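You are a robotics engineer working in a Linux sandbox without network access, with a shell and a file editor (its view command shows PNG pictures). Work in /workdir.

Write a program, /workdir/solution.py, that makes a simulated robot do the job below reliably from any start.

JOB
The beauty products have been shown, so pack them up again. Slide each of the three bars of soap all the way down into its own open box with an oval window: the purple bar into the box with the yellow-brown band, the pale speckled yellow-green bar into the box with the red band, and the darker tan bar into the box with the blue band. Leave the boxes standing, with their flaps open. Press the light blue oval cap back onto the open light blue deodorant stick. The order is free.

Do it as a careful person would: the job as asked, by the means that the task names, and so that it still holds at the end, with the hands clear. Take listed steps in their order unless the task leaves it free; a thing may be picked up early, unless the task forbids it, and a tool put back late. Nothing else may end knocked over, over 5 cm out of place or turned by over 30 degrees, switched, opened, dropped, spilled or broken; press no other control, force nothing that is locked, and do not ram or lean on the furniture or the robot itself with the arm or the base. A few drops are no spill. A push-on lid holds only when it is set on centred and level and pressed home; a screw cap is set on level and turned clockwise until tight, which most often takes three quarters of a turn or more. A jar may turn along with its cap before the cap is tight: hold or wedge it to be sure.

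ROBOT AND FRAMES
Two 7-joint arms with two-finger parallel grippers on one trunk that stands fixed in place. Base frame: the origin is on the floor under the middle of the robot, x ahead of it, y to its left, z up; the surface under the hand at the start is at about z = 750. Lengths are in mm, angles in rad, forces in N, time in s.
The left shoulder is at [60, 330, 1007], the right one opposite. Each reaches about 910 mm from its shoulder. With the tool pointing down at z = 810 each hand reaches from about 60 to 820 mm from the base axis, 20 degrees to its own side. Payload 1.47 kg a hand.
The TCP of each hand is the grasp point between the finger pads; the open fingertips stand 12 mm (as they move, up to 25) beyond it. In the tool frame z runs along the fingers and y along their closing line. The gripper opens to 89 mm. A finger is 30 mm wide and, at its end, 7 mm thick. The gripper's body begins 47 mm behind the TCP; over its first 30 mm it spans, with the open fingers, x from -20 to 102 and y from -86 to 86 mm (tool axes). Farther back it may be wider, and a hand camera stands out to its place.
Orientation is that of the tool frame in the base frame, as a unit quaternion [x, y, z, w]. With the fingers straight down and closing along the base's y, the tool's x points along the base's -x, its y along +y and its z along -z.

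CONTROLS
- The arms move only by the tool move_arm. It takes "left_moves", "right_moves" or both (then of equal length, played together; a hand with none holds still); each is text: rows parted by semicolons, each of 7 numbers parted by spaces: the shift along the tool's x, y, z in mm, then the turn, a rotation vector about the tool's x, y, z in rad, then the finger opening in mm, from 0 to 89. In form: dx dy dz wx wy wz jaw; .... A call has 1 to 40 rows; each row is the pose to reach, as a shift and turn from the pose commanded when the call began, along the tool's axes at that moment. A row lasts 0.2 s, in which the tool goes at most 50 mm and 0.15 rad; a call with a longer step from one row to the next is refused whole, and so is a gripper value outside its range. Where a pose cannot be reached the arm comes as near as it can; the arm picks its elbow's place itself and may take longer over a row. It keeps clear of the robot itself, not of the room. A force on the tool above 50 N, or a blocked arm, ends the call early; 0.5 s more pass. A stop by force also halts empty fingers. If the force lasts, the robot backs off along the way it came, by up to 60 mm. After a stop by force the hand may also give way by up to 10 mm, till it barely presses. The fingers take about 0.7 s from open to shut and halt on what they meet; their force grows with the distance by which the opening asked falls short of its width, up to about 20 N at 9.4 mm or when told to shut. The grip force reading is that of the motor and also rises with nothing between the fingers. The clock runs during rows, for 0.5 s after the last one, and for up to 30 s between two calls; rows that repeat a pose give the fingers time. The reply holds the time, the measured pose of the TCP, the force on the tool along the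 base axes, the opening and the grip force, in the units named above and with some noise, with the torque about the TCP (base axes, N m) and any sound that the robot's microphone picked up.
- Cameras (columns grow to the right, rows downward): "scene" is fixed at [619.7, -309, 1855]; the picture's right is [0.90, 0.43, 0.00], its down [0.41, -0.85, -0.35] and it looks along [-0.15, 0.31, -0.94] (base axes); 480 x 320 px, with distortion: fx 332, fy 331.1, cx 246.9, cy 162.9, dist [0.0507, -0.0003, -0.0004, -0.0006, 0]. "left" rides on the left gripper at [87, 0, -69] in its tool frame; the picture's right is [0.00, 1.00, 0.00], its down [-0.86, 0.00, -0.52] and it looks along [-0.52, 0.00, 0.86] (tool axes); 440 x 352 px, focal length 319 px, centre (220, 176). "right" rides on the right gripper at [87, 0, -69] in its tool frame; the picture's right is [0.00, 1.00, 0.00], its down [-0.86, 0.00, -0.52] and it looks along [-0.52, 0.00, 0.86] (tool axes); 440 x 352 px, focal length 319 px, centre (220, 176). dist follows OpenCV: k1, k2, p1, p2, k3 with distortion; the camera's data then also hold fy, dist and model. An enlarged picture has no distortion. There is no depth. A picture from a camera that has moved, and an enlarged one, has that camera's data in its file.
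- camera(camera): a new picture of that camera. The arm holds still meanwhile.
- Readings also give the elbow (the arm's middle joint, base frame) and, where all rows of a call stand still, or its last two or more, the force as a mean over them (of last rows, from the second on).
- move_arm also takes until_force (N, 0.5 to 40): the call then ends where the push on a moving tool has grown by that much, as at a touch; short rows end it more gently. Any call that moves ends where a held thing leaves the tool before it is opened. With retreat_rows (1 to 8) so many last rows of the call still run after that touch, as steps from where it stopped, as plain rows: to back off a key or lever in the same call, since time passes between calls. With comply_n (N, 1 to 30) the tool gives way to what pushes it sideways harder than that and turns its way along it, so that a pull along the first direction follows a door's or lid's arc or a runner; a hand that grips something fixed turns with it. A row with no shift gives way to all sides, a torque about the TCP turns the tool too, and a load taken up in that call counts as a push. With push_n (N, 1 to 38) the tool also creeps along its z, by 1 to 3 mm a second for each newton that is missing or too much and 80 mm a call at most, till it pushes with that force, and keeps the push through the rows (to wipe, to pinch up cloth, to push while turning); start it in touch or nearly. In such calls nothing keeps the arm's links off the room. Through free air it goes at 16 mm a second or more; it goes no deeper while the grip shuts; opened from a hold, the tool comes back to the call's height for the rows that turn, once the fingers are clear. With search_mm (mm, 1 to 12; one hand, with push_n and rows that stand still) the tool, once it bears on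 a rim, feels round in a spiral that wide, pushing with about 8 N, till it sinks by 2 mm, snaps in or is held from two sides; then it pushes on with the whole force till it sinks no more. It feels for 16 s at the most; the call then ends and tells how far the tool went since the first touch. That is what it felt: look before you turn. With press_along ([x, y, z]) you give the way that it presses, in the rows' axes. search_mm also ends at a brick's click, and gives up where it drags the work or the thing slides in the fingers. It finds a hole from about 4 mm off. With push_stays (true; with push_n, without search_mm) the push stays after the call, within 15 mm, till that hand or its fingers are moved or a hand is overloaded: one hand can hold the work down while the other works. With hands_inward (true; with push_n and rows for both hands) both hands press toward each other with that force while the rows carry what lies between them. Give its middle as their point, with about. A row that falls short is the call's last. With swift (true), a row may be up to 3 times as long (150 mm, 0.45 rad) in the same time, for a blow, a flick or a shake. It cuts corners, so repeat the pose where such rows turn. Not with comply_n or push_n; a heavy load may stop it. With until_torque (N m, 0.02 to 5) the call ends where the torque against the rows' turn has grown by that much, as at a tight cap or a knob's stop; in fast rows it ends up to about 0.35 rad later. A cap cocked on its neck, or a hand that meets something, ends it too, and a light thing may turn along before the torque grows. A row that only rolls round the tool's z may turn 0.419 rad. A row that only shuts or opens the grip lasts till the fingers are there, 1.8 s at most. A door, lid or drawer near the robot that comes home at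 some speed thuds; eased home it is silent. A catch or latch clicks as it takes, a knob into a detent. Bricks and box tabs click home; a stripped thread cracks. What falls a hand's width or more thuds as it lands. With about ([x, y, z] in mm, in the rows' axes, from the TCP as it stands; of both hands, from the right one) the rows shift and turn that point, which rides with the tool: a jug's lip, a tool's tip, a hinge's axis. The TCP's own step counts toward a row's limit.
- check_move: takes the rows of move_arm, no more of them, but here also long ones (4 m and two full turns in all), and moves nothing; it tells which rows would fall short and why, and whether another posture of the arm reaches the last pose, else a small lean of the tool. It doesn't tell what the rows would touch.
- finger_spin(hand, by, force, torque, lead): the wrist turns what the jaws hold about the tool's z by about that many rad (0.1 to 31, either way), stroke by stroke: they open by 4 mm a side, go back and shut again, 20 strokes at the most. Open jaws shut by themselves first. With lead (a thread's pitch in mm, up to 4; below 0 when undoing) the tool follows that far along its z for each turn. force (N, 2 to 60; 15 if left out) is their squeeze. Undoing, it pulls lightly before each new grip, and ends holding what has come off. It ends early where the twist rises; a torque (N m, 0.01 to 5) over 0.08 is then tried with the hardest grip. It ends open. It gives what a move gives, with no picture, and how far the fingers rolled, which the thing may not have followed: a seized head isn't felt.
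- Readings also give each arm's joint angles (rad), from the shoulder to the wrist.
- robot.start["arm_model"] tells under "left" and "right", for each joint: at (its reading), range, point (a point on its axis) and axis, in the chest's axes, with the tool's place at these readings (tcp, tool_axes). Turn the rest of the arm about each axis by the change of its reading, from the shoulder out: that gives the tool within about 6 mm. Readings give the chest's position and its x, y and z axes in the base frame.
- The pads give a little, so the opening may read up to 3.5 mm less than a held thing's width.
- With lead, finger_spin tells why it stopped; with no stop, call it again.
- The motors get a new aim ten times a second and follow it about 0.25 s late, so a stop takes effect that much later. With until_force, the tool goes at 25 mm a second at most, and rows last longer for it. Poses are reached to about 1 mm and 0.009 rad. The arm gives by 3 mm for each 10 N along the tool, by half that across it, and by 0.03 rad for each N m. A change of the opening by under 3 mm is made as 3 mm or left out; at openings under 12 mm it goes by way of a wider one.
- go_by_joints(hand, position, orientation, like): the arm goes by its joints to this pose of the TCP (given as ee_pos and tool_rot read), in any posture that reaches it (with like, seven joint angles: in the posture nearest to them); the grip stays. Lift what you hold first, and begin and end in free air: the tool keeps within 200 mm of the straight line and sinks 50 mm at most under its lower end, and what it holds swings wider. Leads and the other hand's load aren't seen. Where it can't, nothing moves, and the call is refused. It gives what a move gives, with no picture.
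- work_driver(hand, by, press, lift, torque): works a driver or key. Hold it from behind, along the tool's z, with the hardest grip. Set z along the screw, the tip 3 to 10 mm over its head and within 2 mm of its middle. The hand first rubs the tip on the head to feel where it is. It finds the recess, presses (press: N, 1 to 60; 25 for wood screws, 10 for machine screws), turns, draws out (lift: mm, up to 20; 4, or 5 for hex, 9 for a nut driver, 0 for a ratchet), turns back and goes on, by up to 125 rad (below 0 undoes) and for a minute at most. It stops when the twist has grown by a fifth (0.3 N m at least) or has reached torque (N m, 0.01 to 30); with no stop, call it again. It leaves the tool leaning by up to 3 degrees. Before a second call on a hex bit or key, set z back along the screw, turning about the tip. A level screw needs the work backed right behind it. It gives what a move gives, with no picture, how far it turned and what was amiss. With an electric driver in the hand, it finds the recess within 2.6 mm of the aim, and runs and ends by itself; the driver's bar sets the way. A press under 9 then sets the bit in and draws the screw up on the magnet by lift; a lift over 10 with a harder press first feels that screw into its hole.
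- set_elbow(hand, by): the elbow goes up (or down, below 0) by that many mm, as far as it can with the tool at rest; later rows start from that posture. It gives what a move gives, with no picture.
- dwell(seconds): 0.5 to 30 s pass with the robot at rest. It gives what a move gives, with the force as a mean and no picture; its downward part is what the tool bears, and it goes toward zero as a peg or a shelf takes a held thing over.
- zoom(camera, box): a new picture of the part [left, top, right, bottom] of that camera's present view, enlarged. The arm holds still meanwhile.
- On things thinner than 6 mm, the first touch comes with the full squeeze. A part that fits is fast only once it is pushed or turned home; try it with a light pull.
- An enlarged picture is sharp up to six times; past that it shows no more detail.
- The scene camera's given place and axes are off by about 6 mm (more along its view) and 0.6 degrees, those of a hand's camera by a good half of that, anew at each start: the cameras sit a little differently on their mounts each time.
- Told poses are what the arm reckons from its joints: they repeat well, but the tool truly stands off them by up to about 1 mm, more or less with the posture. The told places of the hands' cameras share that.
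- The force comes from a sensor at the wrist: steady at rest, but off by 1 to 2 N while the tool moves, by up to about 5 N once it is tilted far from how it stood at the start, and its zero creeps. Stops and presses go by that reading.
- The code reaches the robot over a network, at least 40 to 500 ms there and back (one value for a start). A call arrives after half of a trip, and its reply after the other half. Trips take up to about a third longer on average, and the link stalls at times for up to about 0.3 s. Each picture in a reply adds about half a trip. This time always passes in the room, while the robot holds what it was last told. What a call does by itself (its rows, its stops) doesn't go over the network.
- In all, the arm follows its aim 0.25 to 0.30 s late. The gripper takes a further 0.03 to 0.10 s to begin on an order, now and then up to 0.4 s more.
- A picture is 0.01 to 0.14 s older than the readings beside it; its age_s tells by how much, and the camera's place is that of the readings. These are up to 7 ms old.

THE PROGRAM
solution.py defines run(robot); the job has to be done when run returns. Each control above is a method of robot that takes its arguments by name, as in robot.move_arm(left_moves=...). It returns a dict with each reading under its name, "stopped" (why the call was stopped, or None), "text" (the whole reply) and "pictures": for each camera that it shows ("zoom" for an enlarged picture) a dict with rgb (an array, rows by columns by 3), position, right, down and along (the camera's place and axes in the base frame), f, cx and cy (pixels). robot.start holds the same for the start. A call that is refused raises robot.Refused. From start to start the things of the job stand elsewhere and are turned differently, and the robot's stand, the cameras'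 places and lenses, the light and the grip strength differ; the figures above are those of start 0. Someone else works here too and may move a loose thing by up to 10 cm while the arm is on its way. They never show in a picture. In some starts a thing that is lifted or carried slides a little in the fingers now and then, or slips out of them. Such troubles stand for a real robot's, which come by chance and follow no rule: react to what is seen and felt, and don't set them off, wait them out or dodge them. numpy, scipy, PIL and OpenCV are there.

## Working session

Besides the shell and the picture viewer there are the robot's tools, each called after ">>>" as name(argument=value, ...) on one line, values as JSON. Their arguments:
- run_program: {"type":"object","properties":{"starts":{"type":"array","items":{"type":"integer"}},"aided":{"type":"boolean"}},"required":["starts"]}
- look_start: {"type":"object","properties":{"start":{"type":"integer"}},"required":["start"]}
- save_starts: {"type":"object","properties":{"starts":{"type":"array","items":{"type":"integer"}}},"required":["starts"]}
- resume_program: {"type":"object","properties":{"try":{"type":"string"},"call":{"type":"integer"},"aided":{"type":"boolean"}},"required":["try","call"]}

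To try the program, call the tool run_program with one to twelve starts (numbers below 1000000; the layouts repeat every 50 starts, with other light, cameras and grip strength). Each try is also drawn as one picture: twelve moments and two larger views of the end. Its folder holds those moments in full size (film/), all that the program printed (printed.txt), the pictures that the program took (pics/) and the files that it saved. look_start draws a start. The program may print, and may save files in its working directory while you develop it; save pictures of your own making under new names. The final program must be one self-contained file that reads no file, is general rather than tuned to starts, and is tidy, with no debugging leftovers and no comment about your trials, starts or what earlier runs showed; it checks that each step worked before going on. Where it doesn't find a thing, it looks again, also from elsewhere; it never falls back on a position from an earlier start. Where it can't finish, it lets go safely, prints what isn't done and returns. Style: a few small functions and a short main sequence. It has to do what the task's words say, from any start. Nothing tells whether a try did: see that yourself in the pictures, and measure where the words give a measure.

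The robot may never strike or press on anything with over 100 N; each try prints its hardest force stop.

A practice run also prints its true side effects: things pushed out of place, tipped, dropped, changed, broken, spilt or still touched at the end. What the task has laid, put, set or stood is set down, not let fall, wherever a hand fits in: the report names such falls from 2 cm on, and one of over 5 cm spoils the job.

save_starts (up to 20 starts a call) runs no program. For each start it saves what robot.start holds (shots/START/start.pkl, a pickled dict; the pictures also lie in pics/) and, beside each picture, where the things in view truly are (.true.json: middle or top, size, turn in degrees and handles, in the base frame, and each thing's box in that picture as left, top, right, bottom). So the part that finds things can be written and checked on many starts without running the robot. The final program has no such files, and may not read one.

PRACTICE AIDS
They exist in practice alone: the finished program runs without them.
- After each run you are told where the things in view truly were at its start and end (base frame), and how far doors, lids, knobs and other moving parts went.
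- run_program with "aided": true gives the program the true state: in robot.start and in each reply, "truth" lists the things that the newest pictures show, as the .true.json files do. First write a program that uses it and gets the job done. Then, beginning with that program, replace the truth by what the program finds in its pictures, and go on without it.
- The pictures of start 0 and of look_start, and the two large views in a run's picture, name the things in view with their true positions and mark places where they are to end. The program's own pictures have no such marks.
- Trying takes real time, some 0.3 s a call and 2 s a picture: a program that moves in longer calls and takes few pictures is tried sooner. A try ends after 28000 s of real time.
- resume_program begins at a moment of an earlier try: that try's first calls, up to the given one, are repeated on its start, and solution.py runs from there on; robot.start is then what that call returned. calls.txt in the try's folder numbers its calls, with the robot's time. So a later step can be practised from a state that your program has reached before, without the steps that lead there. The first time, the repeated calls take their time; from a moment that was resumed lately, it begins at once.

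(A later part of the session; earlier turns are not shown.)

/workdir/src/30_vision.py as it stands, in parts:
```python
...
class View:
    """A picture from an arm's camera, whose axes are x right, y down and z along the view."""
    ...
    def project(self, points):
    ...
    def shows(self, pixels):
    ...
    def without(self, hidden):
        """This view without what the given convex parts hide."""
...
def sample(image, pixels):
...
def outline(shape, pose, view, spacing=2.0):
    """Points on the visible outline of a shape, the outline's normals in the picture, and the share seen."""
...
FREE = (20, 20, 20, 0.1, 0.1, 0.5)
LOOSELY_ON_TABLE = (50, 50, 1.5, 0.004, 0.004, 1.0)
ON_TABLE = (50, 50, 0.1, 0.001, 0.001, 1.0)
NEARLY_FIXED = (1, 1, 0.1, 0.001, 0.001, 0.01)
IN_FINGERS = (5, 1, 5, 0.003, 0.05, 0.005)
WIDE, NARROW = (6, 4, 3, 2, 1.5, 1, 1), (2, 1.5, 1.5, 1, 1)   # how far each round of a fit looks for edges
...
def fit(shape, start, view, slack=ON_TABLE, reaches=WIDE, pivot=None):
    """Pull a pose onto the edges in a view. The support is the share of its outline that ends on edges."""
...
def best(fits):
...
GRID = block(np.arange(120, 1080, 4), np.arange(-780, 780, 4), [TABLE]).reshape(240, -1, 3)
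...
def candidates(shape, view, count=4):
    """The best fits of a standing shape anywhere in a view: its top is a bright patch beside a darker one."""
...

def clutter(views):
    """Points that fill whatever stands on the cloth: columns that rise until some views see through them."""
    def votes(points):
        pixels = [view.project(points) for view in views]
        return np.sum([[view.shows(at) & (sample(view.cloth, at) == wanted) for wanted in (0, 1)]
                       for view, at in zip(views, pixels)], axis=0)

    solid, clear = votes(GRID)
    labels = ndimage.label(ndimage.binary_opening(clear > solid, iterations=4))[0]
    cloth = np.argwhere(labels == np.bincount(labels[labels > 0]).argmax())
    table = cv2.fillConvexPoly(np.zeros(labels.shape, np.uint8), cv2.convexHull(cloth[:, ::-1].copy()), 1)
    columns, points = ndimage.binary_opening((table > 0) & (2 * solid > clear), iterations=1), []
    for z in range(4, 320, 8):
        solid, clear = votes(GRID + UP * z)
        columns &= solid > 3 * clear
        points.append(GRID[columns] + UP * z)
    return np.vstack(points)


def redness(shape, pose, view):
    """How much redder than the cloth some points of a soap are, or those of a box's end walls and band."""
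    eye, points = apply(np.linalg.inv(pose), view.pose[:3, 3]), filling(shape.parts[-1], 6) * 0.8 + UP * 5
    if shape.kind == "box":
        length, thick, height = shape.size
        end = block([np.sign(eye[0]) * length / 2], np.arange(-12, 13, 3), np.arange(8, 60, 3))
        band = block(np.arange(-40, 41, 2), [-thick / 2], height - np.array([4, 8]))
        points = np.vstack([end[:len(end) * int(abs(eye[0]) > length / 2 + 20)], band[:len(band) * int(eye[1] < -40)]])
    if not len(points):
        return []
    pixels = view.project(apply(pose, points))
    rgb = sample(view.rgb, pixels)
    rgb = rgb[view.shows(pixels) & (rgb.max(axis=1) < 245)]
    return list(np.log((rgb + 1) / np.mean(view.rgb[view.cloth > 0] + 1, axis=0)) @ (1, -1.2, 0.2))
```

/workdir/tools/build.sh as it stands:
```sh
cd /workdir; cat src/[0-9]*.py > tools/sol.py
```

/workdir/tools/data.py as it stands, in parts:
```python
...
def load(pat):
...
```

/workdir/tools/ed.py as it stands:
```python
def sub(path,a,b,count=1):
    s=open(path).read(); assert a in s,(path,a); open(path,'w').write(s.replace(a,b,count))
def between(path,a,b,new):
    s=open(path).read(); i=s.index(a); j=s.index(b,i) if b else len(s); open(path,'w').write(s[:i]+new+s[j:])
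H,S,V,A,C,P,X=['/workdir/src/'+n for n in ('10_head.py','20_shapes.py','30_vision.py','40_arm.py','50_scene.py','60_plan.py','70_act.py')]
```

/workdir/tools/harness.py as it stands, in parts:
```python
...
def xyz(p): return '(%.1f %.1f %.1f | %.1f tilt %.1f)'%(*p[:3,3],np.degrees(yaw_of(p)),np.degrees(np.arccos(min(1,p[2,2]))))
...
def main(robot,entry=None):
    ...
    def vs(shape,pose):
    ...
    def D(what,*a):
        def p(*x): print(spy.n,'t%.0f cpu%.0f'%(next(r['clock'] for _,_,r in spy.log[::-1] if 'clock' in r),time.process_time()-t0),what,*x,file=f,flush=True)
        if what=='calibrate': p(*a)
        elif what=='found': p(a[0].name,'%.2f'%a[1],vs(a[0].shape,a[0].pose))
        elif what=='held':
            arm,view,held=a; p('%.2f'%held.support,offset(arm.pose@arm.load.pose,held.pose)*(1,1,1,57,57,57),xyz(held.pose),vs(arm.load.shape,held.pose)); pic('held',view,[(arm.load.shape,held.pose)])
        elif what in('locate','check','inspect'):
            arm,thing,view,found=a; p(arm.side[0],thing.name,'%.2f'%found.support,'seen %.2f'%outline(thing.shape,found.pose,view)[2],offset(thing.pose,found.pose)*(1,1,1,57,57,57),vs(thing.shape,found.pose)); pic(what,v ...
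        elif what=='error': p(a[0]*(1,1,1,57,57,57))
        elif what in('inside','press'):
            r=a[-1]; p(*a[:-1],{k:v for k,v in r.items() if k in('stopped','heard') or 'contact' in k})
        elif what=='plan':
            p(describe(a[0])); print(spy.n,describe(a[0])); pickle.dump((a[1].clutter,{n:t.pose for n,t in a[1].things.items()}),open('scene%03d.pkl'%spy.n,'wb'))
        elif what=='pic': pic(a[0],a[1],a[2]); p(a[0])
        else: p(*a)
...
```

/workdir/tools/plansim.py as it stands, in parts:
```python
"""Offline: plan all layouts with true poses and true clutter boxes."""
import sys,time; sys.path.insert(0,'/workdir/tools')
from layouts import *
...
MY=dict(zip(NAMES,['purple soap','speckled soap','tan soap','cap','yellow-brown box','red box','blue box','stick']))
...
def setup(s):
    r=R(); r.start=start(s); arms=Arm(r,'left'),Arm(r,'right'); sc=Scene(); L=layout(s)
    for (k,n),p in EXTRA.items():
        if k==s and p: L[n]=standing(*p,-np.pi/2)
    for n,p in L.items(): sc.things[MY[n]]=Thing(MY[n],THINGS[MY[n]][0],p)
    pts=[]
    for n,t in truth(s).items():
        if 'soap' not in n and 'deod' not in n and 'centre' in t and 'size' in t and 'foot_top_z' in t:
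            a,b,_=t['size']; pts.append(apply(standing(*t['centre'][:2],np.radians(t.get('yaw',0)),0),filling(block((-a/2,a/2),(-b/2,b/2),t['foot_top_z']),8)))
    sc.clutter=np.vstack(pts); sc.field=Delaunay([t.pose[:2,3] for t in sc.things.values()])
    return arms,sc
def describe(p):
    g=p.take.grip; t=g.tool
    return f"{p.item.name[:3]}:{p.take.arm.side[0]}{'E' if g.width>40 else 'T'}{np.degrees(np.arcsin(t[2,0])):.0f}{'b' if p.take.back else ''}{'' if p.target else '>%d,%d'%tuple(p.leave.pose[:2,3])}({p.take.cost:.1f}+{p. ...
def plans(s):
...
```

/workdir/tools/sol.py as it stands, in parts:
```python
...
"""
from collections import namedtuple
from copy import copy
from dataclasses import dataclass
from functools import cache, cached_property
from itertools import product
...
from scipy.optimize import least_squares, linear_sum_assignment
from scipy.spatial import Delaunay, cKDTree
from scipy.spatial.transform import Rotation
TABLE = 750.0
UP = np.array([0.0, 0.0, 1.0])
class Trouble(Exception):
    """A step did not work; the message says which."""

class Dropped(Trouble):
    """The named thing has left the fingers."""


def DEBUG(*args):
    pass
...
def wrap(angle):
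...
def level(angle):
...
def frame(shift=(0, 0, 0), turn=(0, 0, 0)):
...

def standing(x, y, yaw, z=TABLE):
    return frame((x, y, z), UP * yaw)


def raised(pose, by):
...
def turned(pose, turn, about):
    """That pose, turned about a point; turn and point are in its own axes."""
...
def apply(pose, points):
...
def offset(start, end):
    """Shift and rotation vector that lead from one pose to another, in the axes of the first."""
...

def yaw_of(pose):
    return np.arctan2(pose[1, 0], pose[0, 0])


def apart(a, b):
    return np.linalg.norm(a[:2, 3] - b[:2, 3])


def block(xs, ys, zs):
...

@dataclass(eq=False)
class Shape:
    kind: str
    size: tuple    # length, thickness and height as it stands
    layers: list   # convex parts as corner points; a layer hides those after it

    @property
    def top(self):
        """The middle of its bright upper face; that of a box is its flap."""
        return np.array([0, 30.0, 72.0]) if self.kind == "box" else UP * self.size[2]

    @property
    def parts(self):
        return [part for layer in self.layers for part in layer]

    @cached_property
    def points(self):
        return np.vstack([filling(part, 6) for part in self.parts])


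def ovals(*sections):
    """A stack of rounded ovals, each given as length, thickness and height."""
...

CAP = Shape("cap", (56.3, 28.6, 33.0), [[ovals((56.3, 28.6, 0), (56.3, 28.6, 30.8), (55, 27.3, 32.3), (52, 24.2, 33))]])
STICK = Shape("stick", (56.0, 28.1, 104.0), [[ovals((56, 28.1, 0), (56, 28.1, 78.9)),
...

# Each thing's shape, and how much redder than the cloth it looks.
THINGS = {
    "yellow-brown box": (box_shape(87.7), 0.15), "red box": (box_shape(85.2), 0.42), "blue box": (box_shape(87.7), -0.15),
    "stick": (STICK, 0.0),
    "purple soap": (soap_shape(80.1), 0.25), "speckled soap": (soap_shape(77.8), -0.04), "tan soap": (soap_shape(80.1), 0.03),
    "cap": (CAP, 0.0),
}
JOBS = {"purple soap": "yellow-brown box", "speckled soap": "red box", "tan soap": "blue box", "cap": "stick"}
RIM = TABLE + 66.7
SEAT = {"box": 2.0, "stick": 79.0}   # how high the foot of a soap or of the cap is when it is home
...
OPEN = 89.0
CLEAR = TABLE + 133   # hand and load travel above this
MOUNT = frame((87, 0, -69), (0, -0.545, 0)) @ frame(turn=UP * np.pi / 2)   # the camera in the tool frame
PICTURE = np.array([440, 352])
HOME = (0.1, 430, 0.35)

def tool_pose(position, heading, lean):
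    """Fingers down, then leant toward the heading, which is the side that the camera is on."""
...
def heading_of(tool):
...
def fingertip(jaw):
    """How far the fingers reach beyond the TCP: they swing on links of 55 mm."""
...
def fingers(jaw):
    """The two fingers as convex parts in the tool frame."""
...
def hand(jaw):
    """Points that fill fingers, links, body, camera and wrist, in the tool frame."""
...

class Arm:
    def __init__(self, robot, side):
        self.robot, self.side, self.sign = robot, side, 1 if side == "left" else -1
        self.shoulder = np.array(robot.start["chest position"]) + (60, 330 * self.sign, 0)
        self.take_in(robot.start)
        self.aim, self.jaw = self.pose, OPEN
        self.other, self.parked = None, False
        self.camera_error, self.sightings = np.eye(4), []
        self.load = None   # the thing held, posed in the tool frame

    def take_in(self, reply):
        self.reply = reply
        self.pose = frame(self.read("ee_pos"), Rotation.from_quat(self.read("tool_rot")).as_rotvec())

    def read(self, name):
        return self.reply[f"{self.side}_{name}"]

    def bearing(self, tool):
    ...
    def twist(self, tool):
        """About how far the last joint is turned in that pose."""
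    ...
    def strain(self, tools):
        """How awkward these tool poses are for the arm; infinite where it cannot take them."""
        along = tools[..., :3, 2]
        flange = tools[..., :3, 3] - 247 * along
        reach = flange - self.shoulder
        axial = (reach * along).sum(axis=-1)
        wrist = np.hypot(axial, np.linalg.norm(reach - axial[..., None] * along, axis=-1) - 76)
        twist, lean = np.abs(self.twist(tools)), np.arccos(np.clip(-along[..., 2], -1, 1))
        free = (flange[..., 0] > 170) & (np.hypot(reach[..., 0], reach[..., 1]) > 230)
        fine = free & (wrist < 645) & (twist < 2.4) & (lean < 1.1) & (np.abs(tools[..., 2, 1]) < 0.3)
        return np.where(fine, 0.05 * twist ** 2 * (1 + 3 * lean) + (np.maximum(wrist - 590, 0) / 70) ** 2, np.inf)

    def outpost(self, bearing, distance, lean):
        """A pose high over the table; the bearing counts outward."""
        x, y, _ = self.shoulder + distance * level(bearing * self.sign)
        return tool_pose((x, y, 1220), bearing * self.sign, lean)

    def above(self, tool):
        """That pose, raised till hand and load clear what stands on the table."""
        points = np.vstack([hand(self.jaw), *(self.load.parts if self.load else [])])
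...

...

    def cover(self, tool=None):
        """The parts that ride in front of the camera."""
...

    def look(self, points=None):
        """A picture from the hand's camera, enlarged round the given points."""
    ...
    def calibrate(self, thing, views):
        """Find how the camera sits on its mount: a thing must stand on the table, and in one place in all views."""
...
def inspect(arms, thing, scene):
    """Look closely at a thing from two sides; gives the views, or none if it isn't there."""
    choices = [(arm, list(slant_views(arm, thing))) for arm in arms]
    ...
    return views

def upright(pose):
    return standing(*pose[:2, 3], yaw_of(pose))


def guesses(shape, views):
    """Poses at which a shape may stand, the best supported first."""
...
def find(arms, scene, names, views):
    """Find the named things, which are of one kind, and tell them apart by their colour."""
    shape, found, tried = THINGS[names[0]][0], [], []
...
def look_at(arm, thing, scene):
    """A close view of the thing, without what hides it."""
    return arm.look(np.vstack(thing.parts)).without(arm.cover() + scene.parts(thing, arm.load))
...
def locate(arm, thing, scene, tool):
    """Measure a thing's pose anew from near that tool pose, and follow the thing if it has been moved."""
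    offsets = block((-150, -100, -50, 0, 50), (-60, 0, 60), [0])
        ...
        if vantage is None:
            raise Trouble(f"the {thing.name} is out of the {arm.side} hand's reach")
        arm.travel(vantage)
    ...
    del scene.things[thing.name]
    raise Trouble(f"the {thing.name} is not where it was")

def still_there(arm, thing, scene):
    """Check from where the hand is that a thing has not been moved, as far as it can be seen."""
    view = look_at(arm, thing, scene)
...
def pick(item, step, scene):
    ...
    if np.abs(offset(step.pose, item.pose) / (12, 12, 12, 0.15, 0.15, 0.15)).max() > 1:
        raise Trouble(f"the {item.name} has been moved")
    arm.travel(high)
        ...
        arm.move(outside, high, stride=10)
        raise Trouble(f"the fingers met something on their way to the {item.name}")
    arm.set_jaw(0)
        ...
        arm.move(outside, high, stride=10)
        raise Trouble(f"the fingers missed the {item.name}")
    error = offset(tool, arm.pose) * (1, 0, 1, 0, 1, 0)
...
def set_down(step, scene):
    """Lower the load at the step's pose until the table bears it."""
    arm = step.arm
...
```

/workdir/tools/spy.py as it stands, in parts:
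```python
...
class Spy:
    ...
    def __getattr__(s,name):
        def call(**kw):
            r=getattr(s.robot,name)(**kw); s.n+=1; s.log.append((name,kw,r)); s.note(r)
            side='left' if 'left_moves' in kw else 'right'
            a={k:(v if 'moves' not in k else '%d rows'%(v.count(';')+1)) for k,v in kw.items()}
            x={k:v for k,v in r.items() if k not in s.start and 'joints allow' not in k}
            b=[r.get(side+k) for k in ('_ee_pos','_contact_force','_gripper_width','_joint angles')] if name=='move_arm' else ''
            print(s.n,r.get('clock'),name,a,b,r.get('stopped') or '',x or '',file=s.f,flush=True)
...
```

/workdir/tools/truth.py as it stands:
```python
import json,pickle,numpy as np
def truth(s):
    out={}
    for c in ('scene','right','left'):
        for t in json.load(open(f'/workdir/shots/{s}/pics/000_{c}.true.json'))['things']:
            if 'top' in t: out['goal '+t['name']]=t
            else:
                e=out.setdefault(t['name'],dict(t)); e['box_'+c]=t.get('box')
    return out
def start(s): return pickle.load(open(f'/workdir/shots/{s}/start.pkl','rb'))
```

```bash
cd /workdir && cp -r src src_v1 && python - <<'E'
import sys; sys.path.insert(0,'tools')
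from ed import *
sub(H,'from collections import namedtuple','from collections import Counter, namedtuple')
sub(H,'from scipy.spatial import Delaunay, cKDTree','from scipy.spatial import ConvexHull, Delaunay, cKDTree')
sub(H,'''class Dropped(Trouble):
    """The named thing has left the fingers."""


''','')
sub(H,'''def yaw_of(pose):''','''def differ(a, b, shift, turn):
    return np.abs(offset(a, b) / np.repeat((shift, turn), 3)).max() > 1


def yaw_of(pose):''')
sub(H,'''def apart(a, b):''','''def upright(pose):
    return standing(*pose[:2, 3], yaw_of(pose))


def apart(a, b):''')
sub(H,'''def standing(x, y, yaw, z=TABLE):
    return frame((x, y, z), UP * yaw)''','''def standing(x, y, yaw, z=TABLE):
    return frame((x, y, z), UP * yaw)''')
sub(S,'''    layers: list   # convex parts as corner points; a layer hides those after it
''','''    layers: list   # convex parts as corner points; a layer hides those after it
    righted: tuple = None   # if it has toppled: the shape a quarter turn nearer to standing, and its pose in this one
''')
sub(S,'''CAP = Shape(''','''def toppled(shape, axis):
    """The shape as it lies after a quarter turn about that axis."""
    turn = frame(turn=np.multiply(axis, np.pi / 2))
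    corners = apply(turn, shape.parts[0])
    low, high = corners.min(axis=0), corners.max(axis=0)
    foot = np.r_[(low + high)[:2] / 2, low[2]]
    return Shape(shape.kind, tuple(high - low), [[corners - foot]], (shape, frame(-foot) @ turn))


@cache
def rests(shape):
    """The ways in which a soap or the cap may come to rest."""
    return [shape, toppled(shape, (1, 0, 0)), toppled(shape, (0, 1, 0))]


CAP = Shape(''')
sub(S,'''
# Each thing's shape''','''CAPPED = Shape("stick", (56.3, 28.6, 112.0), [[np.vstack([ovals((56, 28.1, 0)), CAP.parts[0] + UP * 79])]])

# Each thing's shape''')
between(S,'RIM = TABLE','''

@dataclass(eq=False)
class Thing''','''SEAT = {"soap": 2.0, "cap": 79.0}      # how high the foot of each is when it is home
MOUTH = {"soap": 66.7, "cap": 104.5}   # and when it first meets the box or the stick
''')
between(V,'def clutter(views):','def redness(','''def clutter(views):
    """Points that fill whatever stands on the cloth: the room that no view sees through."""
    def votes(points):
        pixels = [view.project(points) for view in views]
        return np.sum([[view.shows(at) & (sample(view.cloth, at) == wanted) for wanted in (0, 1)]
                       for view, at in zip(views, pixels)], axis=0)

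    solid, clear = votes(GRID)
    labels = ndimage.label(ndimage.binary_opening(clear > solid, iterations=4))[0]
    cloth = np.argwhere(labels == np.bincount(labels[labels > 0]).argmax())
    table = cv2.fillConvexPoly(np.zeros(labels.shape, np.uint8), cv2.convexHull(cloth[:, ::-1].copy()), 1)
    feet, points = ndimage.binary_opening((table > 0) & (2 * solid > clear), iterations=1), []
    for z in range(4, 125, 8):
        solid, clear = votes(GRID + UP * z)
        points.append(GRID[feet & (solid > 3 * clear)] + UP * z)
    return np.vstack(points)


''')
open('src/35_table.py','w').write('''# ---------------------------------------------------------------- what is known of the table

CLEAR = TABLE + 135   # round the job's things, hand and load travel above this
TALL = TABLE + 310    # and above this elsewhere, where tall things may stand


class Scene:
    def __init__(self):
        self.things = {}                   # by name, those that stand on the table at a known pose
        self.clutter = np.zeros((0, 3))    # points that fill everything else
        self.places, self.fence = [], None   # where things have been found, and the bounds of the ground round them
        self.todo, self.placed = set(JOBS), set()   # a placed item has been let go at its target, but not felt there yet
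        self.sweeps, self.unfound, self.mishaps = 0, set(), Counter()

    def add(self, thing):
        self.things[thing.name] = thing
        self.places.append(thing.pose[:3, 3])
        ground = [place + 130 * level(a) for place in [(60, 150, 0), (60, -150, 0), *self.places] for a in range(44)]
        self.fence = ConvexHull(np.array(ground)[:, :2]).equations

    def roof(self, points):
        """How high these points have to be for travelling."""
        outside = np.inf if self.fence is None else (points[:, :2] @ self.fence[:, :2].T + self.fence[:, 2]).max(axis=1)
        return np.interp(outside, (0, 60), (CLEAR, TALL))

    def missing(self):
        return ({JOBS[item] for item in self.todo} | self.todo - self.placed) - set(self.things)

    def others(self, *things):
        return [thing for thing in self.things.values() if thing.name not in [t.name for t in things if t]]

    def parts(self, *but):
        return [part for thing in self.others(*but) for part in thing.parts]

    def obstacles(self, *but):
        return cKDTree(np.vstack([self.clutter] + [apply(t.pose, t.shape.points) for t in self.others(*but)]))

    def taken(self, pose):
        return any(apart(pose, thing.pose) < 25 for thing in self.things.values())


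''')
sub(A,'''CLEAR = TABLE + 133   # hand and load travel above this
''','')
sub(A,'HOME = (0.1, 430, 0.35)','PARKED = (0.7, 400, 0.2)   # bearing, distance and lean')
between(A,'class Arm:','    def take_in','''class Arm:
    def __init__(self, robot, side, scene):
        self.robot, self.side, self.scene, self.sign = robot, side, scene, 1 if side == "left" else -1
        self.shoulder = np.array(robot.start["chest position"]) + (60, 330 * self.sign, 0)
        self.take_in(robot.start)
        self.aim, self.jaw, self.other = self.pose, OPEN, None
        self.camera_error, self.sightings = np.eye(4), []
        self.load, self.bias = None, None   # the thing held, posed in the tool frame, and how far off pictures put it

''')
between(A,'        free = (flange','    def outpost','''        gaps = [np.linalg.norm(flange[..., :2] - self.shoulder[:2] * (1, side), axis=-1) for side in (1, -1)]
        free = (flange[..., 0] > 160) & (gaps[0] > 200) & (gaps[1] > 290)
        fine = free & (wrist < 645) & (twist < 2.4) & (lean < 1.42) & (np.abs(tools[..., 2, 1]) < 0.35)
        cost = 0.05 * twist ** 2 * (1 + 3 * lean) + (np.maximum(wrist - 590, 0) / 70) ** 2 + np.maximum(280 - gaps[0], 0) / 150
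        return np.where(fine, cost, np.inf)

''')
between(A,'    def above(self, tool):','    def cover(','''    def above(self, tool, points=None):
        """That pose, raised till hand and load, or the given points of the tool, clear what stands on the table."""
        points = apply(tool, np.vstack([hand(self.jaw), *(self.load.parts if self.load else [])]) if points is None else points)
        return raised(tool, max((self.scene.roof(points) - points[:, 2]).max(), 0))

    def between(self, start, goal, count):
        """Evenly spaced poses up to the goal; the hand turns the way that keeps the wrist off its limit."""
        swing = self.twist(goal) - self.twist(start) + wrap(self.bearing(goal) - self.bearing(start))
        tilt = offset(frame(turn=UP * swing) @ start, goal)[3:]
        for t in np.arange(1, count + 1) / count:
            pose = frame(turn=UP * swing * t) @ start @ frame(turn=tilt * t)
            pose[:3, 3] = start[:3, 3] * (1 - t) + goal[:3, 3] * t
            yield pose

    def follow(self, reply, goal):
        """Take in the reply to a move; tells whether the tool got to the goal."""
        self.take_in(reply)
        arrived = not reply["stopped"] and not differ(goal, self.pose, 8, 0.1)
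        self.aim = goal if arrived else self.pose
        if self.load and abs(self.read("gripper_width") + 1 - self.jaw) > 5:
            name, self.load, self.jaw = self.load.name, None, 0
            raise Trouble(f"the {name} has slipped out of the fingers")
        return arrived

    def play(self, poses, **options):
        jaw = 0 if self.load else self.jaw
        rows = ";".join(" ".join(f"{v:.4f}" for v in (*offset(self.aim, pose), jaw)) for pose in poses)
        return self.follow(self.robot.move_arm(**{f"{self.side}_moves": rows}, **options), poses[-1])

    def move(self, *goals, stride=40.0, **options):
        """Go straight through the goals; tells whether the tool got to the last one."""
        poses = []
        for start, goal in zip([self.aim, *goals], goals):
            step = offset(start, goal)
            count = int(max(np.linalg.norm(step[:3]) / stride, np.linalg.norm(step[3:]) / min(stride / 45, 0.12)) + 0.99)
            poses += [start @ frame(step[:3] * t, step[3:] * t) for t in np.arange(1, count + 1) / max(count, 1)]
        return all(self.play(poses[i:i + 40], **options) for i in range(0, len(poses), 40))

    def creep(self, *goals, **options):
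        """A move that makes up for how far the tool now stands off its aim."""
        return self.move(*[self.aim @ np.linalg.inv(self.pose) @ goal for goal in goals], **options)

    def hop(self, goal):
        """Go by the joints, into a posture with the elbow up; a pose that is refused is left out."""
        like = [-self.sign * self.bearing(goal), 0.3, 0, 1.5, 0, 1, self.sign * self.twist(goal)]
        try:
            reply = self.robot.go_by_joints(hand=self.side, position=goal[:3, 3].tolist(), like=[float(q) for q in like],
                                            orientation=Rotation.from_matrix(goal[:3, :3]).as_quat().tolist())
        except self.robot.Refused as e:
            DEBUG("refused", goal[:3, 3], str(e)[:150])
            return
        if not self.follow(reply, goal):
            raise Trouble(f"the {self.side} arm was stopped on its way")

    def go(self, goal):
        """Go up, across and down to the goal; a long way across is done in hops that keep close to the line."""
        start, end = self.above(self.aim), self.above(goal)
        if differ(start, end, 130, 0.45) and self.move(start):
            length = np.linalg.norm((end - start)[:3, 3]) / (160 if self.load else 300)
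            for pose in self.between(start, end, int(max(length, np.linalg.norm((end - start)[:3, 2]) / 0.5)) + 1):
                self.hop(self.above(pose))
        if differ(self.above(self.aim), end, 200, 1.0) or not self.move(self.above(self.aim), end, goal):
            raise Trouble(f"the {self.side} arm did not get where it was sent")

    def travel(self, goal):
        """Go to the goal, with the other arm out of the way."""
        self.other.park()
        self.go(goal)

    def park(self):
        self.go(self.outpost(*PARKED))

    def set_jaw(self, jaw):
        self.jaw, self.load = jaw, None
        self.play([self.aim])

''')
E
cat > src/50_scene.py <<'E'
# ---------------------------------------------------------------- finding the things

SWEEPS = [[(-0.8, 450, 0.45), (-0.45, 700, 0.6), (0.15, 700, 0.6), (0.1, 430, 0.35)],
          [(-0.4, 480, 0.1), (-0.7, 620, 0.6), (-0.15, 620, 0.75), (0.4, 560, 0.45)]]


def best_vantage(arm, thing, tools, liking):
    """Of some tool poses the one that shows the thing best."""
    merits = liking - 0.3 * arm.strain(np.array(tools))
    for i in np.flatnonzero(np.isfinite(merits)):
        view = View(arm, tools[i] @ MOUNT).without(arm.cover(tools[i]) + arm.scene.parts(thing))
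        merits[i] += outline(thing.shape, thing.pose, view, 6.0)[2]
    if not np.isfinite(merits.max()):
        raise Trouble(f"the {thing.name} is out of the {arm.side} hand's reach")
    return tools[merits.argmax()]


def look_at(arm, thing):
    """A close view of the thing, without what hides it."""
    return arm.look(np.vstack(thing.parts)).without(arm.cover() + arm.scene.parts(thing))


def slant_views(arm, thing):
    """Tool poses, above all tall things, from which the camera looks down on the thing at a slant."""
    middle = apply(thing.pose, UP * thing.shape.size[2] / 2)
    for turn, (lean, slant) in product(np.arange(-2, 2.1, 0.4), [(0.05, -0.5), (0.7, 0.45), (1.0, 0.7)]):
        heading = arm.bearing(thing.pose) + turn
        tool = tool_pose((0, 0, TALL + 30), heading, lean)
        eye = (tool @ MOUNT)[:3, 3]
        shift = middle - eye - level(heading) * (eye[2] - middle[2]) * np.tan(slant)
        yield frame(shift * (1, 1, 0)) @ tool


def inspect(arms, thing, overviews):
    """Look closely at a thing from two sides; gives the views, or none if it isn't there."""
    choices = [(arm, np.array(list(slant_views(arm, thing)))) for arm in arms]
    arm, tools = max(choices, key=lambda choice: np.isfinite(choice[0].strain(choice[1])).sum())
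    views, liking = [], np.zeros(len(tools))
    for _ in range(2):
        try:
            arm.travel(best_vantage(arm, thing, tools, liking))
        except Trouble:
            return []
        view = look_at(arm, thing)
        guess = best([fit(thing.shape, thing.pose, view, LOOSELY_ON_TABLE)] + candidates(thing.shape, view, 3))
        found = fit(thing.shape, guess.pose, view, FREE)
        DEBUG("inspect", arm, thing, view, found)
        if found.support < 0.7 or (views and apart(thing.pose, found.pose) > 20):
            return []
        thing.pose = upright(found.pose)
        views.append(view)
        overviews.append(arm.look().without(arm.cover()))
        liking = 0.5 * np.abs(np.sin(0.8 * wrap(heading_of(tools) - heading_of(arm.pose))))
    return views


def guesses(shapes, views):
    """Things of these shapes that may stand on the table, the best supported first."""
    rated = []
    for shape in shapes:
        fits = sorted((found for view in views for found in candidates(shape, view)), key=lambda found: -found.support)
        for found in fits[:20]:
            near = [view for view in views if outline(shape, found.pose, view)[2] > 0.7]
            supports = sorted((fit(shape, found.pose, view, LOOSELY_ON_TABLE).support for view in near), reverse=True)
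            rated.append((np.mean((supports + [0.7, 0.0])[:2]), Thing(f"thing {len(rated)}", shape, upright(found.pose))))
    return [thing for support, thing in sorted(rated, key=lambda item: -item[0]) if support > 0.55]


def find(arms, scene, names, views, overviews):
    """Find the named things, which are of one kind, and tell them apart by their colour."""
    shapes = {name: rests(THINGS[name][0]) if name in JOBS and scene.sweeps > 1 else [THINGS[name][0]] for name in names}
    found, tried = [], []
    for thing in guesses(shapes[names[0]], views):
        repeated = any(shape is thing.shape and apart(pose, thing.pose) < 25 for shape, pose in tried)
        if len(found) < len(names) and len(tried) < 10 and not repeated and not scene.taken(thing.pose):
            tried.append((thing.shape, thing.pose))
            close = inspect(arms, thing, overviews)
            if close and not scene.taken(thing.pose):
                scene.things[thing.name] = thing
                tints = [tint for view in close for tint in redness(thing.shape, fit(thing.shape, thing.pose, view, FREE).pose, view)]
                found.append((thing, close, np.median(tints or [0.0])))
    misfit = np.reshape([(tint - THINGS[name][1]) ** 2 for *_, tint in found for name in names], (-1, len(names)))
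    for i, j in zip(*linear_sum_assignment(misfit)):
        thing, close, tint = found[i]
        del scene.things[thing.name]
        thing = Thing(names[j], shapes[names[j]][shapes[names[0]].index(thing.shape)], thing.pose)
        close[0].arm.calibrate(thing, close)
        thing.pose = upright(fit(thing.shape, thing.pose, close[1]).pose)
        scene.add(thing)
        DEBUG("found", thing, tint, close)


def survey(arms, scene):
    """Sweep the table with both hand cameras, find all things of the kinds that are missed, and map the rest."""
    views, overviews = [], []
    scene.sweeps += 1
    for arm in arms:
        arm.set_jaw(OPEN)
        for post in SWEEPS[(scene.sweeps - 1) % 2]:
            arm.travel(arm.outpost(*post))
            views.append(arm.look().without(arm.cover()))
    for kind in ("box", "stick", "soap", "cap"):
        names = [name for name in THINGS if THINGS[name][0].kind == kind and (name not in JOBS or name in scene.todo - scene.placed)]
        if scene.missing() & set(names):
            scene.things = {name: thing for name, thing in scene.things.items() if name not in names}
            find(arms, scene, names, views, overviews)
    scene.clutter = clutter([view.without(scene.parts()) for view in views + overviews])
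    scene.unfound = scene.missing()


def locate(arm, thing, tool):
    """Measure a thing's pose anew from near that tool pose, and follow the thing if it has been moved."""
    offsets, start = block((-150, -100, -50, 0, 50), (-60, 0, 60), [0]), thing.pose
    for _ in range(3):
        near = frame((thing.pose - start)[:3, 3]) @ tool
        tools = [arm.above(frame(apply(frame(turn=UP * heading_of(near)), shift)) @ near) for shift in offsets]
        liking = -np.linalg.norm(np.array(tools)[:, :3, 3] - arm.above(near)[:3, 3], axis=1) / 700
        arm.travel(best_vantage(arm, thing, tools, liking))
        if arm.load:
            check_load(arm)
        view = look_at(arm, thing)
        found = fit(thing.shape, thing.pose, view, LOOSELY_ON_TABLE)
        DEBUG("locate", arm, thing, view, found)
        if found.support > 0.65:
            thing.pose = upright(fit(thing.shape, upright(found.pose), view, ON_TABLE, NARROW).pose)
            DEBUG("located", thing)
            return
        found = best(candidates(thing.shape, arm.look().without(arm.cover() + arm.scene.parts(thing))))
        if found.support < 0.7:
            break
        thing.pose = upright(found.pose)
    del arm.scene.things[thing.name]
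    raise Trouble(f"the {thing.name} is not where it was")


def still_there(arm, thing):
    """Check from where the hand is that a thing has not been moved, as far as it can be seen."""
    view = look_at(arm, thing)
    if outline(thing.shape, thing.pose, view)[2] < 0.1:
        return True
    found = fit(thing.shape, thing.pose, view, NEARLY_FIXED, NARROW)
    DEBUG("check", arm, thing, view, found)
    return found.support > 0.45


def check_load(arm):
    """See how the load sits in the fingers. The first look tells the pictures' bias, later ones whether it has slid."""
    shape = arm.load.shape
    view = arm.look(apply(arm.pose, np.vstack(arm.load.parts)))
    pads, start = arm.pose @ frame(UP * 12), arm.pose @ arm.load.pose @ (np.eye(4) if arm.bias is None else arm.bias)
    held = fit(shape, start, view, IN_FINGERS, NARROW, pads)
    if held.support < 0.75:
        slips = [frame((x, 0, z), (0, turn, 0)) for x, z, turn in block((-10, 0, 10), (0, 8), (-0.5, -0.25, 0, 0.25, 0.5))]
        fits = [fit(shape, pads @ slip @ np.linalg.inv(pads) @ start, view, IN_FINGERS, WIDE, pads) for slip in slips]
        held = max([held] + fits, key=lambda found: found.support - 0.3 * abs(offset(start, found.pose)[3:]).max())
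    DEBUG("held", arm, view, held, start)
    if arm.bias is None:
        arm.bias = np.eye(4) if differ(start, held.pose, 6, 0.08) else np.linalg.inv(start) @ held.pose
    elif held.support > 0.6 and differ(start, held.pose, 1.5, 0.04):
        arm.load.pose = np.linalg.inv(arm.pose) @ held.pose @ np.linalg.inv(arm.bias)
        DEBUG("slid", arm)


E
cat > src/60_plan.py <<'E'
# ---------------------------------------------------------------- choosing hand and grip

@dataclass(eq=False)
class Grip:
    tool: np.ndarray   # in the thing's frame
    width: float
    cost: float = 0.0

    @property
    def opening(self):
        return min(self.width + 22, OPEN)


Step = namedtuple("Step", "cost arm grip pose way")   # taking or leaving a thing at a pose; way gives the tool's path
Plan = namedtuple("Plan", "cost item take leave target")   # without a target the item is left on the table
LEANS = np.radians([0, 15, 30, 45, 55, 62])
RELAY = 2.0   # the cost of setting a thing down on the way, to take it anew


def tip_at(point, heading, lean, jaw):
    """The tool pose that has the lowest corner of the fingers at that point."""
    return tool_pose(point, heading, lean) @ frame((15 * np.clip(lean / 0.2, -1, 1), 0, -fingertip(jaw)))


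@cache
def grips(shape):
    """Ways to take a thing by its top. A toppled one is taken so that the fingers stay clear of its foot to be."""
    found, height = [], max(shape.size[2] - 24, 5 if shape.righted else 11)
    for quarter, lean in product(range(4), np.radians([-45, -32, 0, 45, 55]) if shape.righted else LEANS):
        heading, ends = quarter * np.pi / 2, quarter % 2
        width = shape.size[1 - ends]
        for shift in [-12 * np.sign(lean)] if shape.righted else [0] if ends else [0, 15 - shape.size[0] / 2]:
            tool = tip_at(UP * height + level(heading) * shift, heading, lean, width)
            found.append(Grip(tool, width, 0.7 * lean ** 2 + 0.6 * ends + abs(shift) / 30))
    return found


def way_in(shape, pose, tool, back):
    """The tool poses that lead down to a grip on the table; under an overhang they come in from so far back."""
    outside = frame(level(heading_of(pose @ tool)) * back + UP * 3) @ pose @ tool
    return [raised(outside, 40), outside, pose @ tool]


def way_home(shape, pose, tool, corner):
    """The tool poses that bring an item home: it dips one corner, moves that to the wall, and levels out."""
    mouth = raised(pose, MOUTH[shape.kind] - SEAT[shape.kind])
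    tilt, foot = np.cross(UP, corner * (0.14, 0.3, 0)), corner * shape.size / 2
    to_wall = corner if shape.kind == "soap" else -corner
    poses = [turned(mouth @ frame(to_wall * shift + UP * rise), tilt * tipped, foot) @ tool
             for shift, rise, tipped in [(-4, 7, 1), (-4, -5, 1), (2, -5.5, 1), (2.5, -6.5, 0), (0, -12, 0)]]
    if shape.kind == "cap":
        return poses + [raised(pose, 4) @ tool]
    lowest = apply(poses[-1], np.vstack(fingers(shape.size[int(abs(tool[1, 1]) > 0.5)])))[:, 2].min()
    return poses + [raised(poses[-1], mouth[2, 3] + 4 - lowest)]


def effort(arm, points, way, obstacles):
    """The cost of taking these points of the tool down along these poses: strain, and nearness to anything."""
    if arm.strain(np.array(way)).max() == np.inf:
        return np.inf
    cost = arm.strain(np.array([arm.above(way[0], points), *way])).max()
    swept = np.vstack([apply(pose, points) for pose in [*way[:2], *way[2:][-2:], raised(way[0], 30), raised(way[0], 60)]])
    roof = arm.scene.roof(swept)
    gaps = obstacles.query(swept[swept[:, 2] < CLEAR + 5], distance_upper_bound=15)[0]
    cost += (15 - gaps.min(initial=15)) ** 2 / 25 + 0.02 * (gaps < 5).sum() + ((roof - swept[:, 2]) * (roof > CLEAR)).max() / 40
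    return cost if swept[:, 2].min() > TABLE - 1 else np.inf


def cheapest(steps):
    return min(steps, key=lambda step: step.cost)


def rate(arm, shape, grip, pose, way, obstacles):
    points = np.vstack([hand(grip.opening), apply(np.linalg.inv(grip.tool), shape.points)])
    cost = effort(arm, points, way(shape, pose, grip.tool), obstacles) + grip.cost / 2 + arm.scene.mishaps[arm, grip] / 2
    return Step(cost, arm, grip, pose, way)


def on_table(arm, shape, grip, pose, obstacles):
    """The best way to take or leave a thing that stands at that pose."""
    step = rate(arm, shape, grip, pose, partial(way_in, back=0), obstacles)
    if not 1 < step.cost < np.inf:
        return step
    sideways = cheapest(rate(arm, shape, grip, pose, partial(way_in, back=back), obstacles) for back in (-35, 35))
    return cheapest([step, sideways._replace(cost=sideways.cost + 0.35)])


def at_target(arm, shape, grip, target, obstacles):
    """The best way round, and the best corner to dip, for bringing an item home."""
    seats = [target.pose @ frame(UP * SEAT[shape.kind], UP * turn) for turn in (0, np.pi)]
    return cheapest(rate(arm, shape, grip, seat, partial(way_home, corner=corner), obstacles)
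                    for seat, corner in product(seats, block((-1, 1), (-1, 1), [0])))


def free_spots(scene, obstacles, count=8):
    """Poses at open places on the cloth among the things, for setting one down."""
    spots = GRID[::12, ::12].reshape(-1, 3)
    field = Delaunay([place[:2] + 10 * level(a)[:2] for place in scene.places for a in (0, 2, 4)])
    spots = spots[field.find_simplex(spots[:, :2]) >= 0]
    room = np.minimum(obstacles.query(spots + UP * 10)[0], obstacles.query(spots + UP * 60)[0])
    merit = np.minimum(room, 90) - 0.1 * np.hypot(spots[:, 0] - 450, spots[:, 1]) - 100 * (room < 55)
    return [frame(spots[i], UP * yaw) for i, yaw in product(np.argsort(-merit)[:count], np.arange(8) * np.pi / 4)]


def stood_up(arm, shape, grip, spots, obstacles):
    """The best way to leave a toppled thing a quarter turn nearer to standing."""
    righted, inside = shape.righted
    after = Grip(np.linalg.inv(inside) @ grip.tool, grip.width)
    return cheapest(on_table(arm, righted, after, spot, obstacles) for spot in spots[:1 if after.tool[2, 2] > -0.4 else None])


def plan_job(arms, scene, item, target):
    """The next carry for an item: home, or onto its foot, or first to a place where it can be taken anew."""
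    around, beside, shape = scene.obstacles(item), scene.obstacles(item, target), item.shape
    holds, spots = list(product(arms, grips(shape))), free_spots(scene, around)
    takes = [on_table(arm, shape, grip, item.pose, around) for arm, grip in holds]
    gives = [stood_up(arm, shape, grip, spots, around) if shape.righted else at_target(arm, shape, grip, target, beside)
             for arm, grip in holds]
    plans = [Plan(take.cost + give.cost, item, take, give, None if shape.righted else target) for take, give in zip(takes, gives)]
    take, (give, (arm, grip)) = cheapest(takes), min(zip(gives, holds), key=lambda pair: pair[0].cost)
    if take.cost + RELAY + give.cost < cheapest(plans).cost:
        for spot in spots:
            leave = cheapest(on_table(take.arm, shape, take.grip, spot @ frame(turn=UP * turn), around)
                             for turn in ((0,) if shape.righted else (0, np.pi)))
            again = on_table(arm, shape, grip, spot, around)
            plans.append(Plan(take.cost + leave.cost + RELAY / 2 + again.cost + give.cost, item, take, leave, None))
    return cheapest(plans)


def plan_push(arms, scene, shape, target):
    """The arm and the tool pose for touching, with shut fingers, the top of an item that is home."""
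    obstacles, steps = scene.obstacles(target), []
    for arm, quarter, lean in product(arms, range(4), LEANS):
        heading, narrow = quarter * np.pi / 2, quarter % 2 and shape.kind == "soap"
        if lean > 0.7 or not narrow:
            top = UP * (SEAT[shape.kind] + shape.size[2]) + level(heading) * narrow * 20 * (lean - 0.78)
            tool = target.pose @ tip_at(top, heading, lean, 0)
            cost = effort(arm, hand(0), [raised(tool, 20), tool], obstacles) + lean ** 2 + narrow + apart(arm.pose, tool) / 500
            steps.append(Step(cost, arm, None, np.linalg.inv(target.pose) @ tool, None))
    return cheapest(steps)


E
cat > src/70_act.py <<'E'
# ---------------------------------------------------------------- handling

TOUCH = 4.0   # N


def pick(item, step):
    arm, grip = step.arm, step.grip
    if not arm.sightings and (views := inspect([arm], item, [])):
        arm.calibrate(item, views)
    arm.set_jaw(grip.opening)
    locate(arm, item, item.pose @ grip.tool)
    if differ(step.pose, item.pose, 12, 0.15):
        raise Trouble(f"the {item.name} has been moved")
    high, outside, tool = step.way(item.shape, item.pose, grip.tool)
    arm.travel(high)
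    if not still_there(arm, item):
        raise Trouble(f"the {item.name} has been moved")
    if not arm.creep(outside, tool, stride=4, until_force=TOUCH + 1):
        arm.move(raised(arm.aim, 3), *([outside] if arm.pose[2, 3] < outside[2, 3] + 3 else []), high, stride=10)
        raise Trouble(f"the fingers met something on their way to the {item.name}")
    arm.set_jaw(0)
    if abs(arm.read("gripper_width") + 1 - grip.width) > 4:
        arm.set_jaw(grip.opening)
        arm.move(outside, high, stride=10)
        raise Trouble(f"the fingers missed the {item.name}")
    error = offset(tool, arm.pose) * (1, 0, 1, 0, 1, 0)
    arm.load = Thing(item.name, item.shape, np.linalg.inv(grip.tool @ frame(error[:3], error[3:])))
    arm.jaw, arm.bias = grip.width, None
    del arm.scene.things[item.name]
    check_load(arm)
    arm.move(outside, high, stride=12)


def present_grip(arm):
    return Grip(np.linalg.inv(arm.load.pose), arm.jaw)


def set_down(step, stand_up=False):
    """Lower the load at the step's pose until the table bears it."""
    def way():
        return step.way(shape, step.pose, np.linalg.inv(arm.load.pose @ inside))

    arm = step.arm
    shape, inside = arm.load.shape.righted if stand_up else (arm.load.shape, np.eye(4))
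    arm.travel(way()[0])
    check_load(arm)
    high, outside, tool = way()
    if not arm.creep(high, raised(outside, 3), raised(tool, 6), stride=4, until_force=TOUCH + 1):
        arm.move(high, stride=10)
        arm.scene.clutter = np.vstack([arm.scene.clutter, apply(step.pose, shape.points)])
        raise Trouble(f"there is no room for the {arm.load.name}")
    arm.move(raised(arm.aim, -16), stride=1, until_force=TOUCH)
    arm.scene.add(Thing(arm.load.name, shape, step.pose))
    arm.set_jaw(step.grip.opening)
    arm.move(raised(outside, 3), high, stride=10)


def put_away(arm):
    """Set the load down at the best free place."""
    obstacles = arm.scene.obstacles()
    spots = free_spots(arm.scene, obstacles)
    set_down(cheapest(on_table(arm, arm.load.shape, present_grip(arm), spot, obstacles) for spot in spots))


def bring_home(step, target):
    """Lower the load into the box or over the stick, as far as the fingers may go, and let go of it."""
    arm, item, scene, limit = step.arm, step.arm.load, step.arm.scene, step.cost + 4
    for _ in range(3):
        locate(arm, target, step.way(item.shape, step.pose, present_grip(arm).tool)[-1])
        step = at_target(arm, item.shape, present_grip(arm), target, scene.obstacles(target))
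        if step.cost > limit:
            break
        arm.travel(step.way(item.shape, step.pose, present_grip(arm).tool)[0])
        check_load(arm)
        if not still_there(arm, target):
            continue
        way = step.way(item.shape, step.pose, present_grip(arm).tool)
        scene.placed.add(item.name)
        arm.creep(*way, stride=1.4, until_force=TOUCH)
        DEBUG("inside", arm.pose[2, 3] - way[-1][2, 3], arm.reply)
        if (arm.pose @ item.pose)[2, 3] < TABLE + MOUTH[item.shape.kind] - 14:
            if item.shape.kind == "cap":
                arm.move(raised(arm.aim, -18), stride=1, until_force=18)
                DEBUG("press", arm.reply)
                target.shape = CAPPED
            arm.set_jaw(min(arm.jaw + 8, OPEN))
            arm.move(raised(arm.aim, 30), stride=10)
            return
        print(f"the {item.name} caught on the {target.name}")
        arm.move(raised(arm.aim, 20), stride=5)
        scene.placed.remove(item.name)
        if apply(present_grip(arm).tool, np.vstack(fingers(arm.jaw)))[:, 2].min() > item.shape.size[2] - 14:
            break
    raise Trouble(f"the {item.name} would not go to the {target.name} in this grip")


def push_home(arms, scene, name):
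    """Push on a placed item with shut fingers, and feel whether its top is where it has to be."""
    shape, target = THINGS[name][0], scene.things[JOBS[name]]
    step = plan_push(arms, scene, shape, target)
    arm = step.arm
    locate(arm, target, target.pose @ step.pose)
    tool = target.pose @ step.pose
    arm.travel(arm.above(tool))
    arm.set_jaw(0)
    arm.creep(raised(tool, 15), stride=4, until_force=TOUCH)
    touched = not arm.creep(raised(tool, -12), stride=1.2, until_force=18 if name == "cap" else TOUCH)
    rise = arm.pose[2, 3] - tool[2, 3]
    DEBUG("press", rise, arm.reply)
    arm.move(arm.above(arm.aim), stride=15)
    arm.set_jaw(OPEN)
    if not touched:
        scene.placed.remove(name)
        raise Trouble(f"the {name} is not at the {target.name}")
    if rise > 3:
        raise Trouble(f"the {name} stands {rise:.0f} mm too high")
    scene.todo.remove(name)
    scene.placed.remove(name)


def carry_out(plan):
    arm = plan.take.arm
    arm.scene.mishaps.update([(arm, plan.take.grip), plan.item.name])
    pick(plan.item, plan.take)
    if plan.target:
        bring_home(plan.leave, plan.target)
    else:
        set_down(plan.leave, stand_up=plan.leave.grip is not plan.take.grip)
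    arm.scene.mishaps.subtract([(arm, plan.take.grip)])


def advance(arms, scene):
    """Take the next step of the job; tells whether there was one to take."""
    for arm in arms:
        if arm.load:
            put_away(arm)
    ready = [name for name in JOBS if name in scene.todo and JOBS[name] in scene.things and scene.mishaps[name] < TRIES]
    for name in scene.placed.intersection(ready):
        scene.mishaps[name] += 1
        push_home(arms, scene, name)
        return True
    if scene.missing() <= scene.unfound:
        plans = [plan_job(arms, scene, scene.things[name], scene.things[JOBS[name]]) for name in ready if name in scene.things]
        if plans and cheapest(plans).cost < np.inf:
            DEBUG("plan", cheapest(plans), scene)
            carry_out(cheapest(plans))
            return True
        scene.mishaps["search"] += 1
        if not scene.missing() or scene.mishaps["search"] > SEARCHES:
            return False
    survey(arms, scene)
    return True


TRIES, SEARCHES, ROUNDS = 8, 1, 18


def run(robot):
    scene = Scene()
    arms = left, right = Arm(robot, "left", scene), Arm(robot, "right", scene)
    left.other, right.other = right, left
    for _ in range(ROUNDS):
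        try:
            if not advance(arms, scene):
                break
        except Trouble as trouble:
            print(trouble)
    for arm in arms:
        arm.park()
    for name in sorted(scene.todo):
        print(f"not done: the {name} is not home at the {JOBS[name]}")
E
python - <<'E'
import sys; sys.path.insert(0,'/workdir/tools')
from ed import *
sub(H,'import cache, cached_property','import cache, cached_property, partial')
T='/workdir/tools/plansim.py'
sub(T,"arms=Arm(r,'left'),Arm(r,'right'); sc=Scene()","sc=Scene(); arms=Arm(r,'left',sc),Arm(r,'right',sc)")
sub(T,"sc.things[MY[n]]=Thing(MY[n],THINGS[MY[n]][0],p)","sc.add(Thing(MY[n],THINGS[MY[n]][0],p))")
sub(T,"; sc.field=Delaunay([t.pose[:2,3] for t in sc.things.values()])","")
for T in (T,'/workdir/tools/harness.py'):
    sub(T,"'b' if p.take.back else ''","'b' if p.take.way.keywords['back'] else ''")
T='/workdir/tools/harness.py'
sub(T,"arm,view,held=a; p('%.2f'%held.support,offset(arm.pose@arm.load.pose,held.pose)*(1,1,1,57,57,57),xyz(held.pose),vs(arm.load.shape,held.pose))","arm,view,held,start=a; p('%.2f'%held.support,offset(start,held.pose)*(1,1,1,57,57,57),'belief',vs(arm.load.shape,arm.pose@arm.load.pose))")
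sub(T,"        elif what=='error'","        elif what=='slid': p(vs(a[0].load.shape,a[0].pose@a[0].load.pose))\n        elif what=='located': p(vs(a[0].shape,a[0].pose))\n        elif what=='error'")
sub(T,"{k:v for k,v in r.items() if k in('stopped','heard') or 'contact' in k}","str(r['stopped'])[:22],r.get('heard',''),r['left_contact_force'],r['right_contact_force']")
sub(T,"p(*a[:-1],","p(np.array(a[:-1]),")
sub('/workdir/tools/spy.py',"side='left' if 'left_moves' in kw else 'right'","side='left' if 'left_moves' in kw else kw.get('hand','right')")
sub('/workdir/tools/spy.py',"if name=='move_arm' else","if name in('move_arm','go_by_joints') else")
sub('/workdir/tools/spy.py',"if 'moves' not in k else '%d rows'%(v.count(';')+1)) for k,v in kw.items()}","if 'moves' not in k else '%d rows'%(v.count(';')+1)) for k,v in kw.items() if k not in('like','position','orientation')}")
E
sh tools/build.sh; time python tools/plansim.py '[0,12,34,35,41,48]'
```

```text
0 tan:rT0(0.0+0.1) pur:rT0(0.0+0.1) spe:lT45(0.2+0.6) cap:lE45(0.5+1.0) 24s
12 pur:rT0(0.0+0.0) spe:lT0(0.1+0.0) tan:lT0(0.0+0.1) cap:rT15>504,36(0.1+0.1) cap:lT62(0.7+1.3) 32s
34 pur:lT30(0.3+0.3) tan:lE30(0.5+0.5) cap:lE30(0.4+1.1) spe:lT62>456,324(12.5+1.0) spe:lE30(0.5+0.4) 22s
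35 spe:lT30(0.1+0.4) tan:lT30(0.5+0.3) cap:lT15(0.4+0.6) pur:lE62>600,228(1.3+0.7) pur:lT0(0.1+0.1) 34s
41 tan:rT0(0.0+0.0) spe:rT0(0.1+0.0) cap:lE45(0.7+0.5) pur:rT0b(1.5+0.4) 30s
48 spe:lT0(0.0+0.0) pur:lT0(0.0+0.2) tan:lT15(0.3+0.1) cap:lE45b>504,-12(0.9+0.6) cap:lT30(0.2+0.2) 40s
real	3m3.901s
user	5m30.936s
sys	0m29.672s
```

```bash
cd /workdir && cat > /tmp/p.py <<'E'
import sys; sys.path.insert(0,'/workdir/tools')
from plansim import *
import cProfile,pstats
arms,sc=setup(34)
for n,t in sc.things.items(): print(n,t.pose[:2,3],round(np.degrees(yaw_of(t.pose))),end='; ')
it=sc.things['speckled soap']; ob=sc.obstacles(it)
for g in grips(it.shape):
    s=on_table(arms[0],it.shape,g,it.pose,ob)
    if s.cost<np.inf:
        p=apply(it.pose@g.tool,hand(g.opening)); d,i=ob.query(p); k=d.argmin()
        print('\n',g.width,np.round(np.degrees(np.arcsin(g.tool[2,0]))),round(s.cost,1),'strain',arms[0].strain(it.pose@g.tool).round(2),d[k].round(),ob.data[i[k]].round(),hand(g.opening)[k].round(),end='')
pr=cProfile.Profile(); pr.enable(); plan_job(arms,sc,sc.things['tan soap'],sc.things['blue box']); pr.disable()
pstats.Stats(pr).sort_stats('tottime').print_stats(7)
E
OMP_NUM_THREADS=1 python /tmp/p.py | cut -c1-330 | grep -v '^$'
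```

```text
purple soap [829. 356.] 144; speckled soap [920. 531.] 157; tan soap [810.  82.] 81; yellow-brown box [627. 351.] -70; red box [773. 644.] -69; blue box [575. 250.] 143; stick [228. 245.] 150; cap [726. 156.] -90; 
 24.6 62.0 12.5 strain 0.62 1.0 [815. 620. 827.] [-25. -41. -92.]         302751 function calls (302171 primitive calls) in 2.568 seconds
   Ordered by: internal time
   List reduced from 155 to 7 due to restriction <7>
   ncalls  tottime  percall  cumtime  percall filename:lineno(function)
      448    1.004    0.002    1.309    0.003 /workdir/tools/sol.py:412(roof)
      652    0.541    0.001    2.105    0.003 /workdir/tools/sol.py:846(effort)
     6985    0.310    0.000    0.310    0.000 {method 'reduce' of 'numpy.ufunc' objects}
    10968    0.104    0.000    0.140    0.000 /workdir/tools/sol.py:41(frame)
     2801    0.092    0.000    0.092    0.000 /workdir/tools/sol.py:60(apply)
      876    0.065    0.000    0.116    0.000 /workdir/tools/sol.py:494(strain)
      576    0.036    0.000    0.342    0.001 /workdir/tools/sol.py:833(way_home)
```

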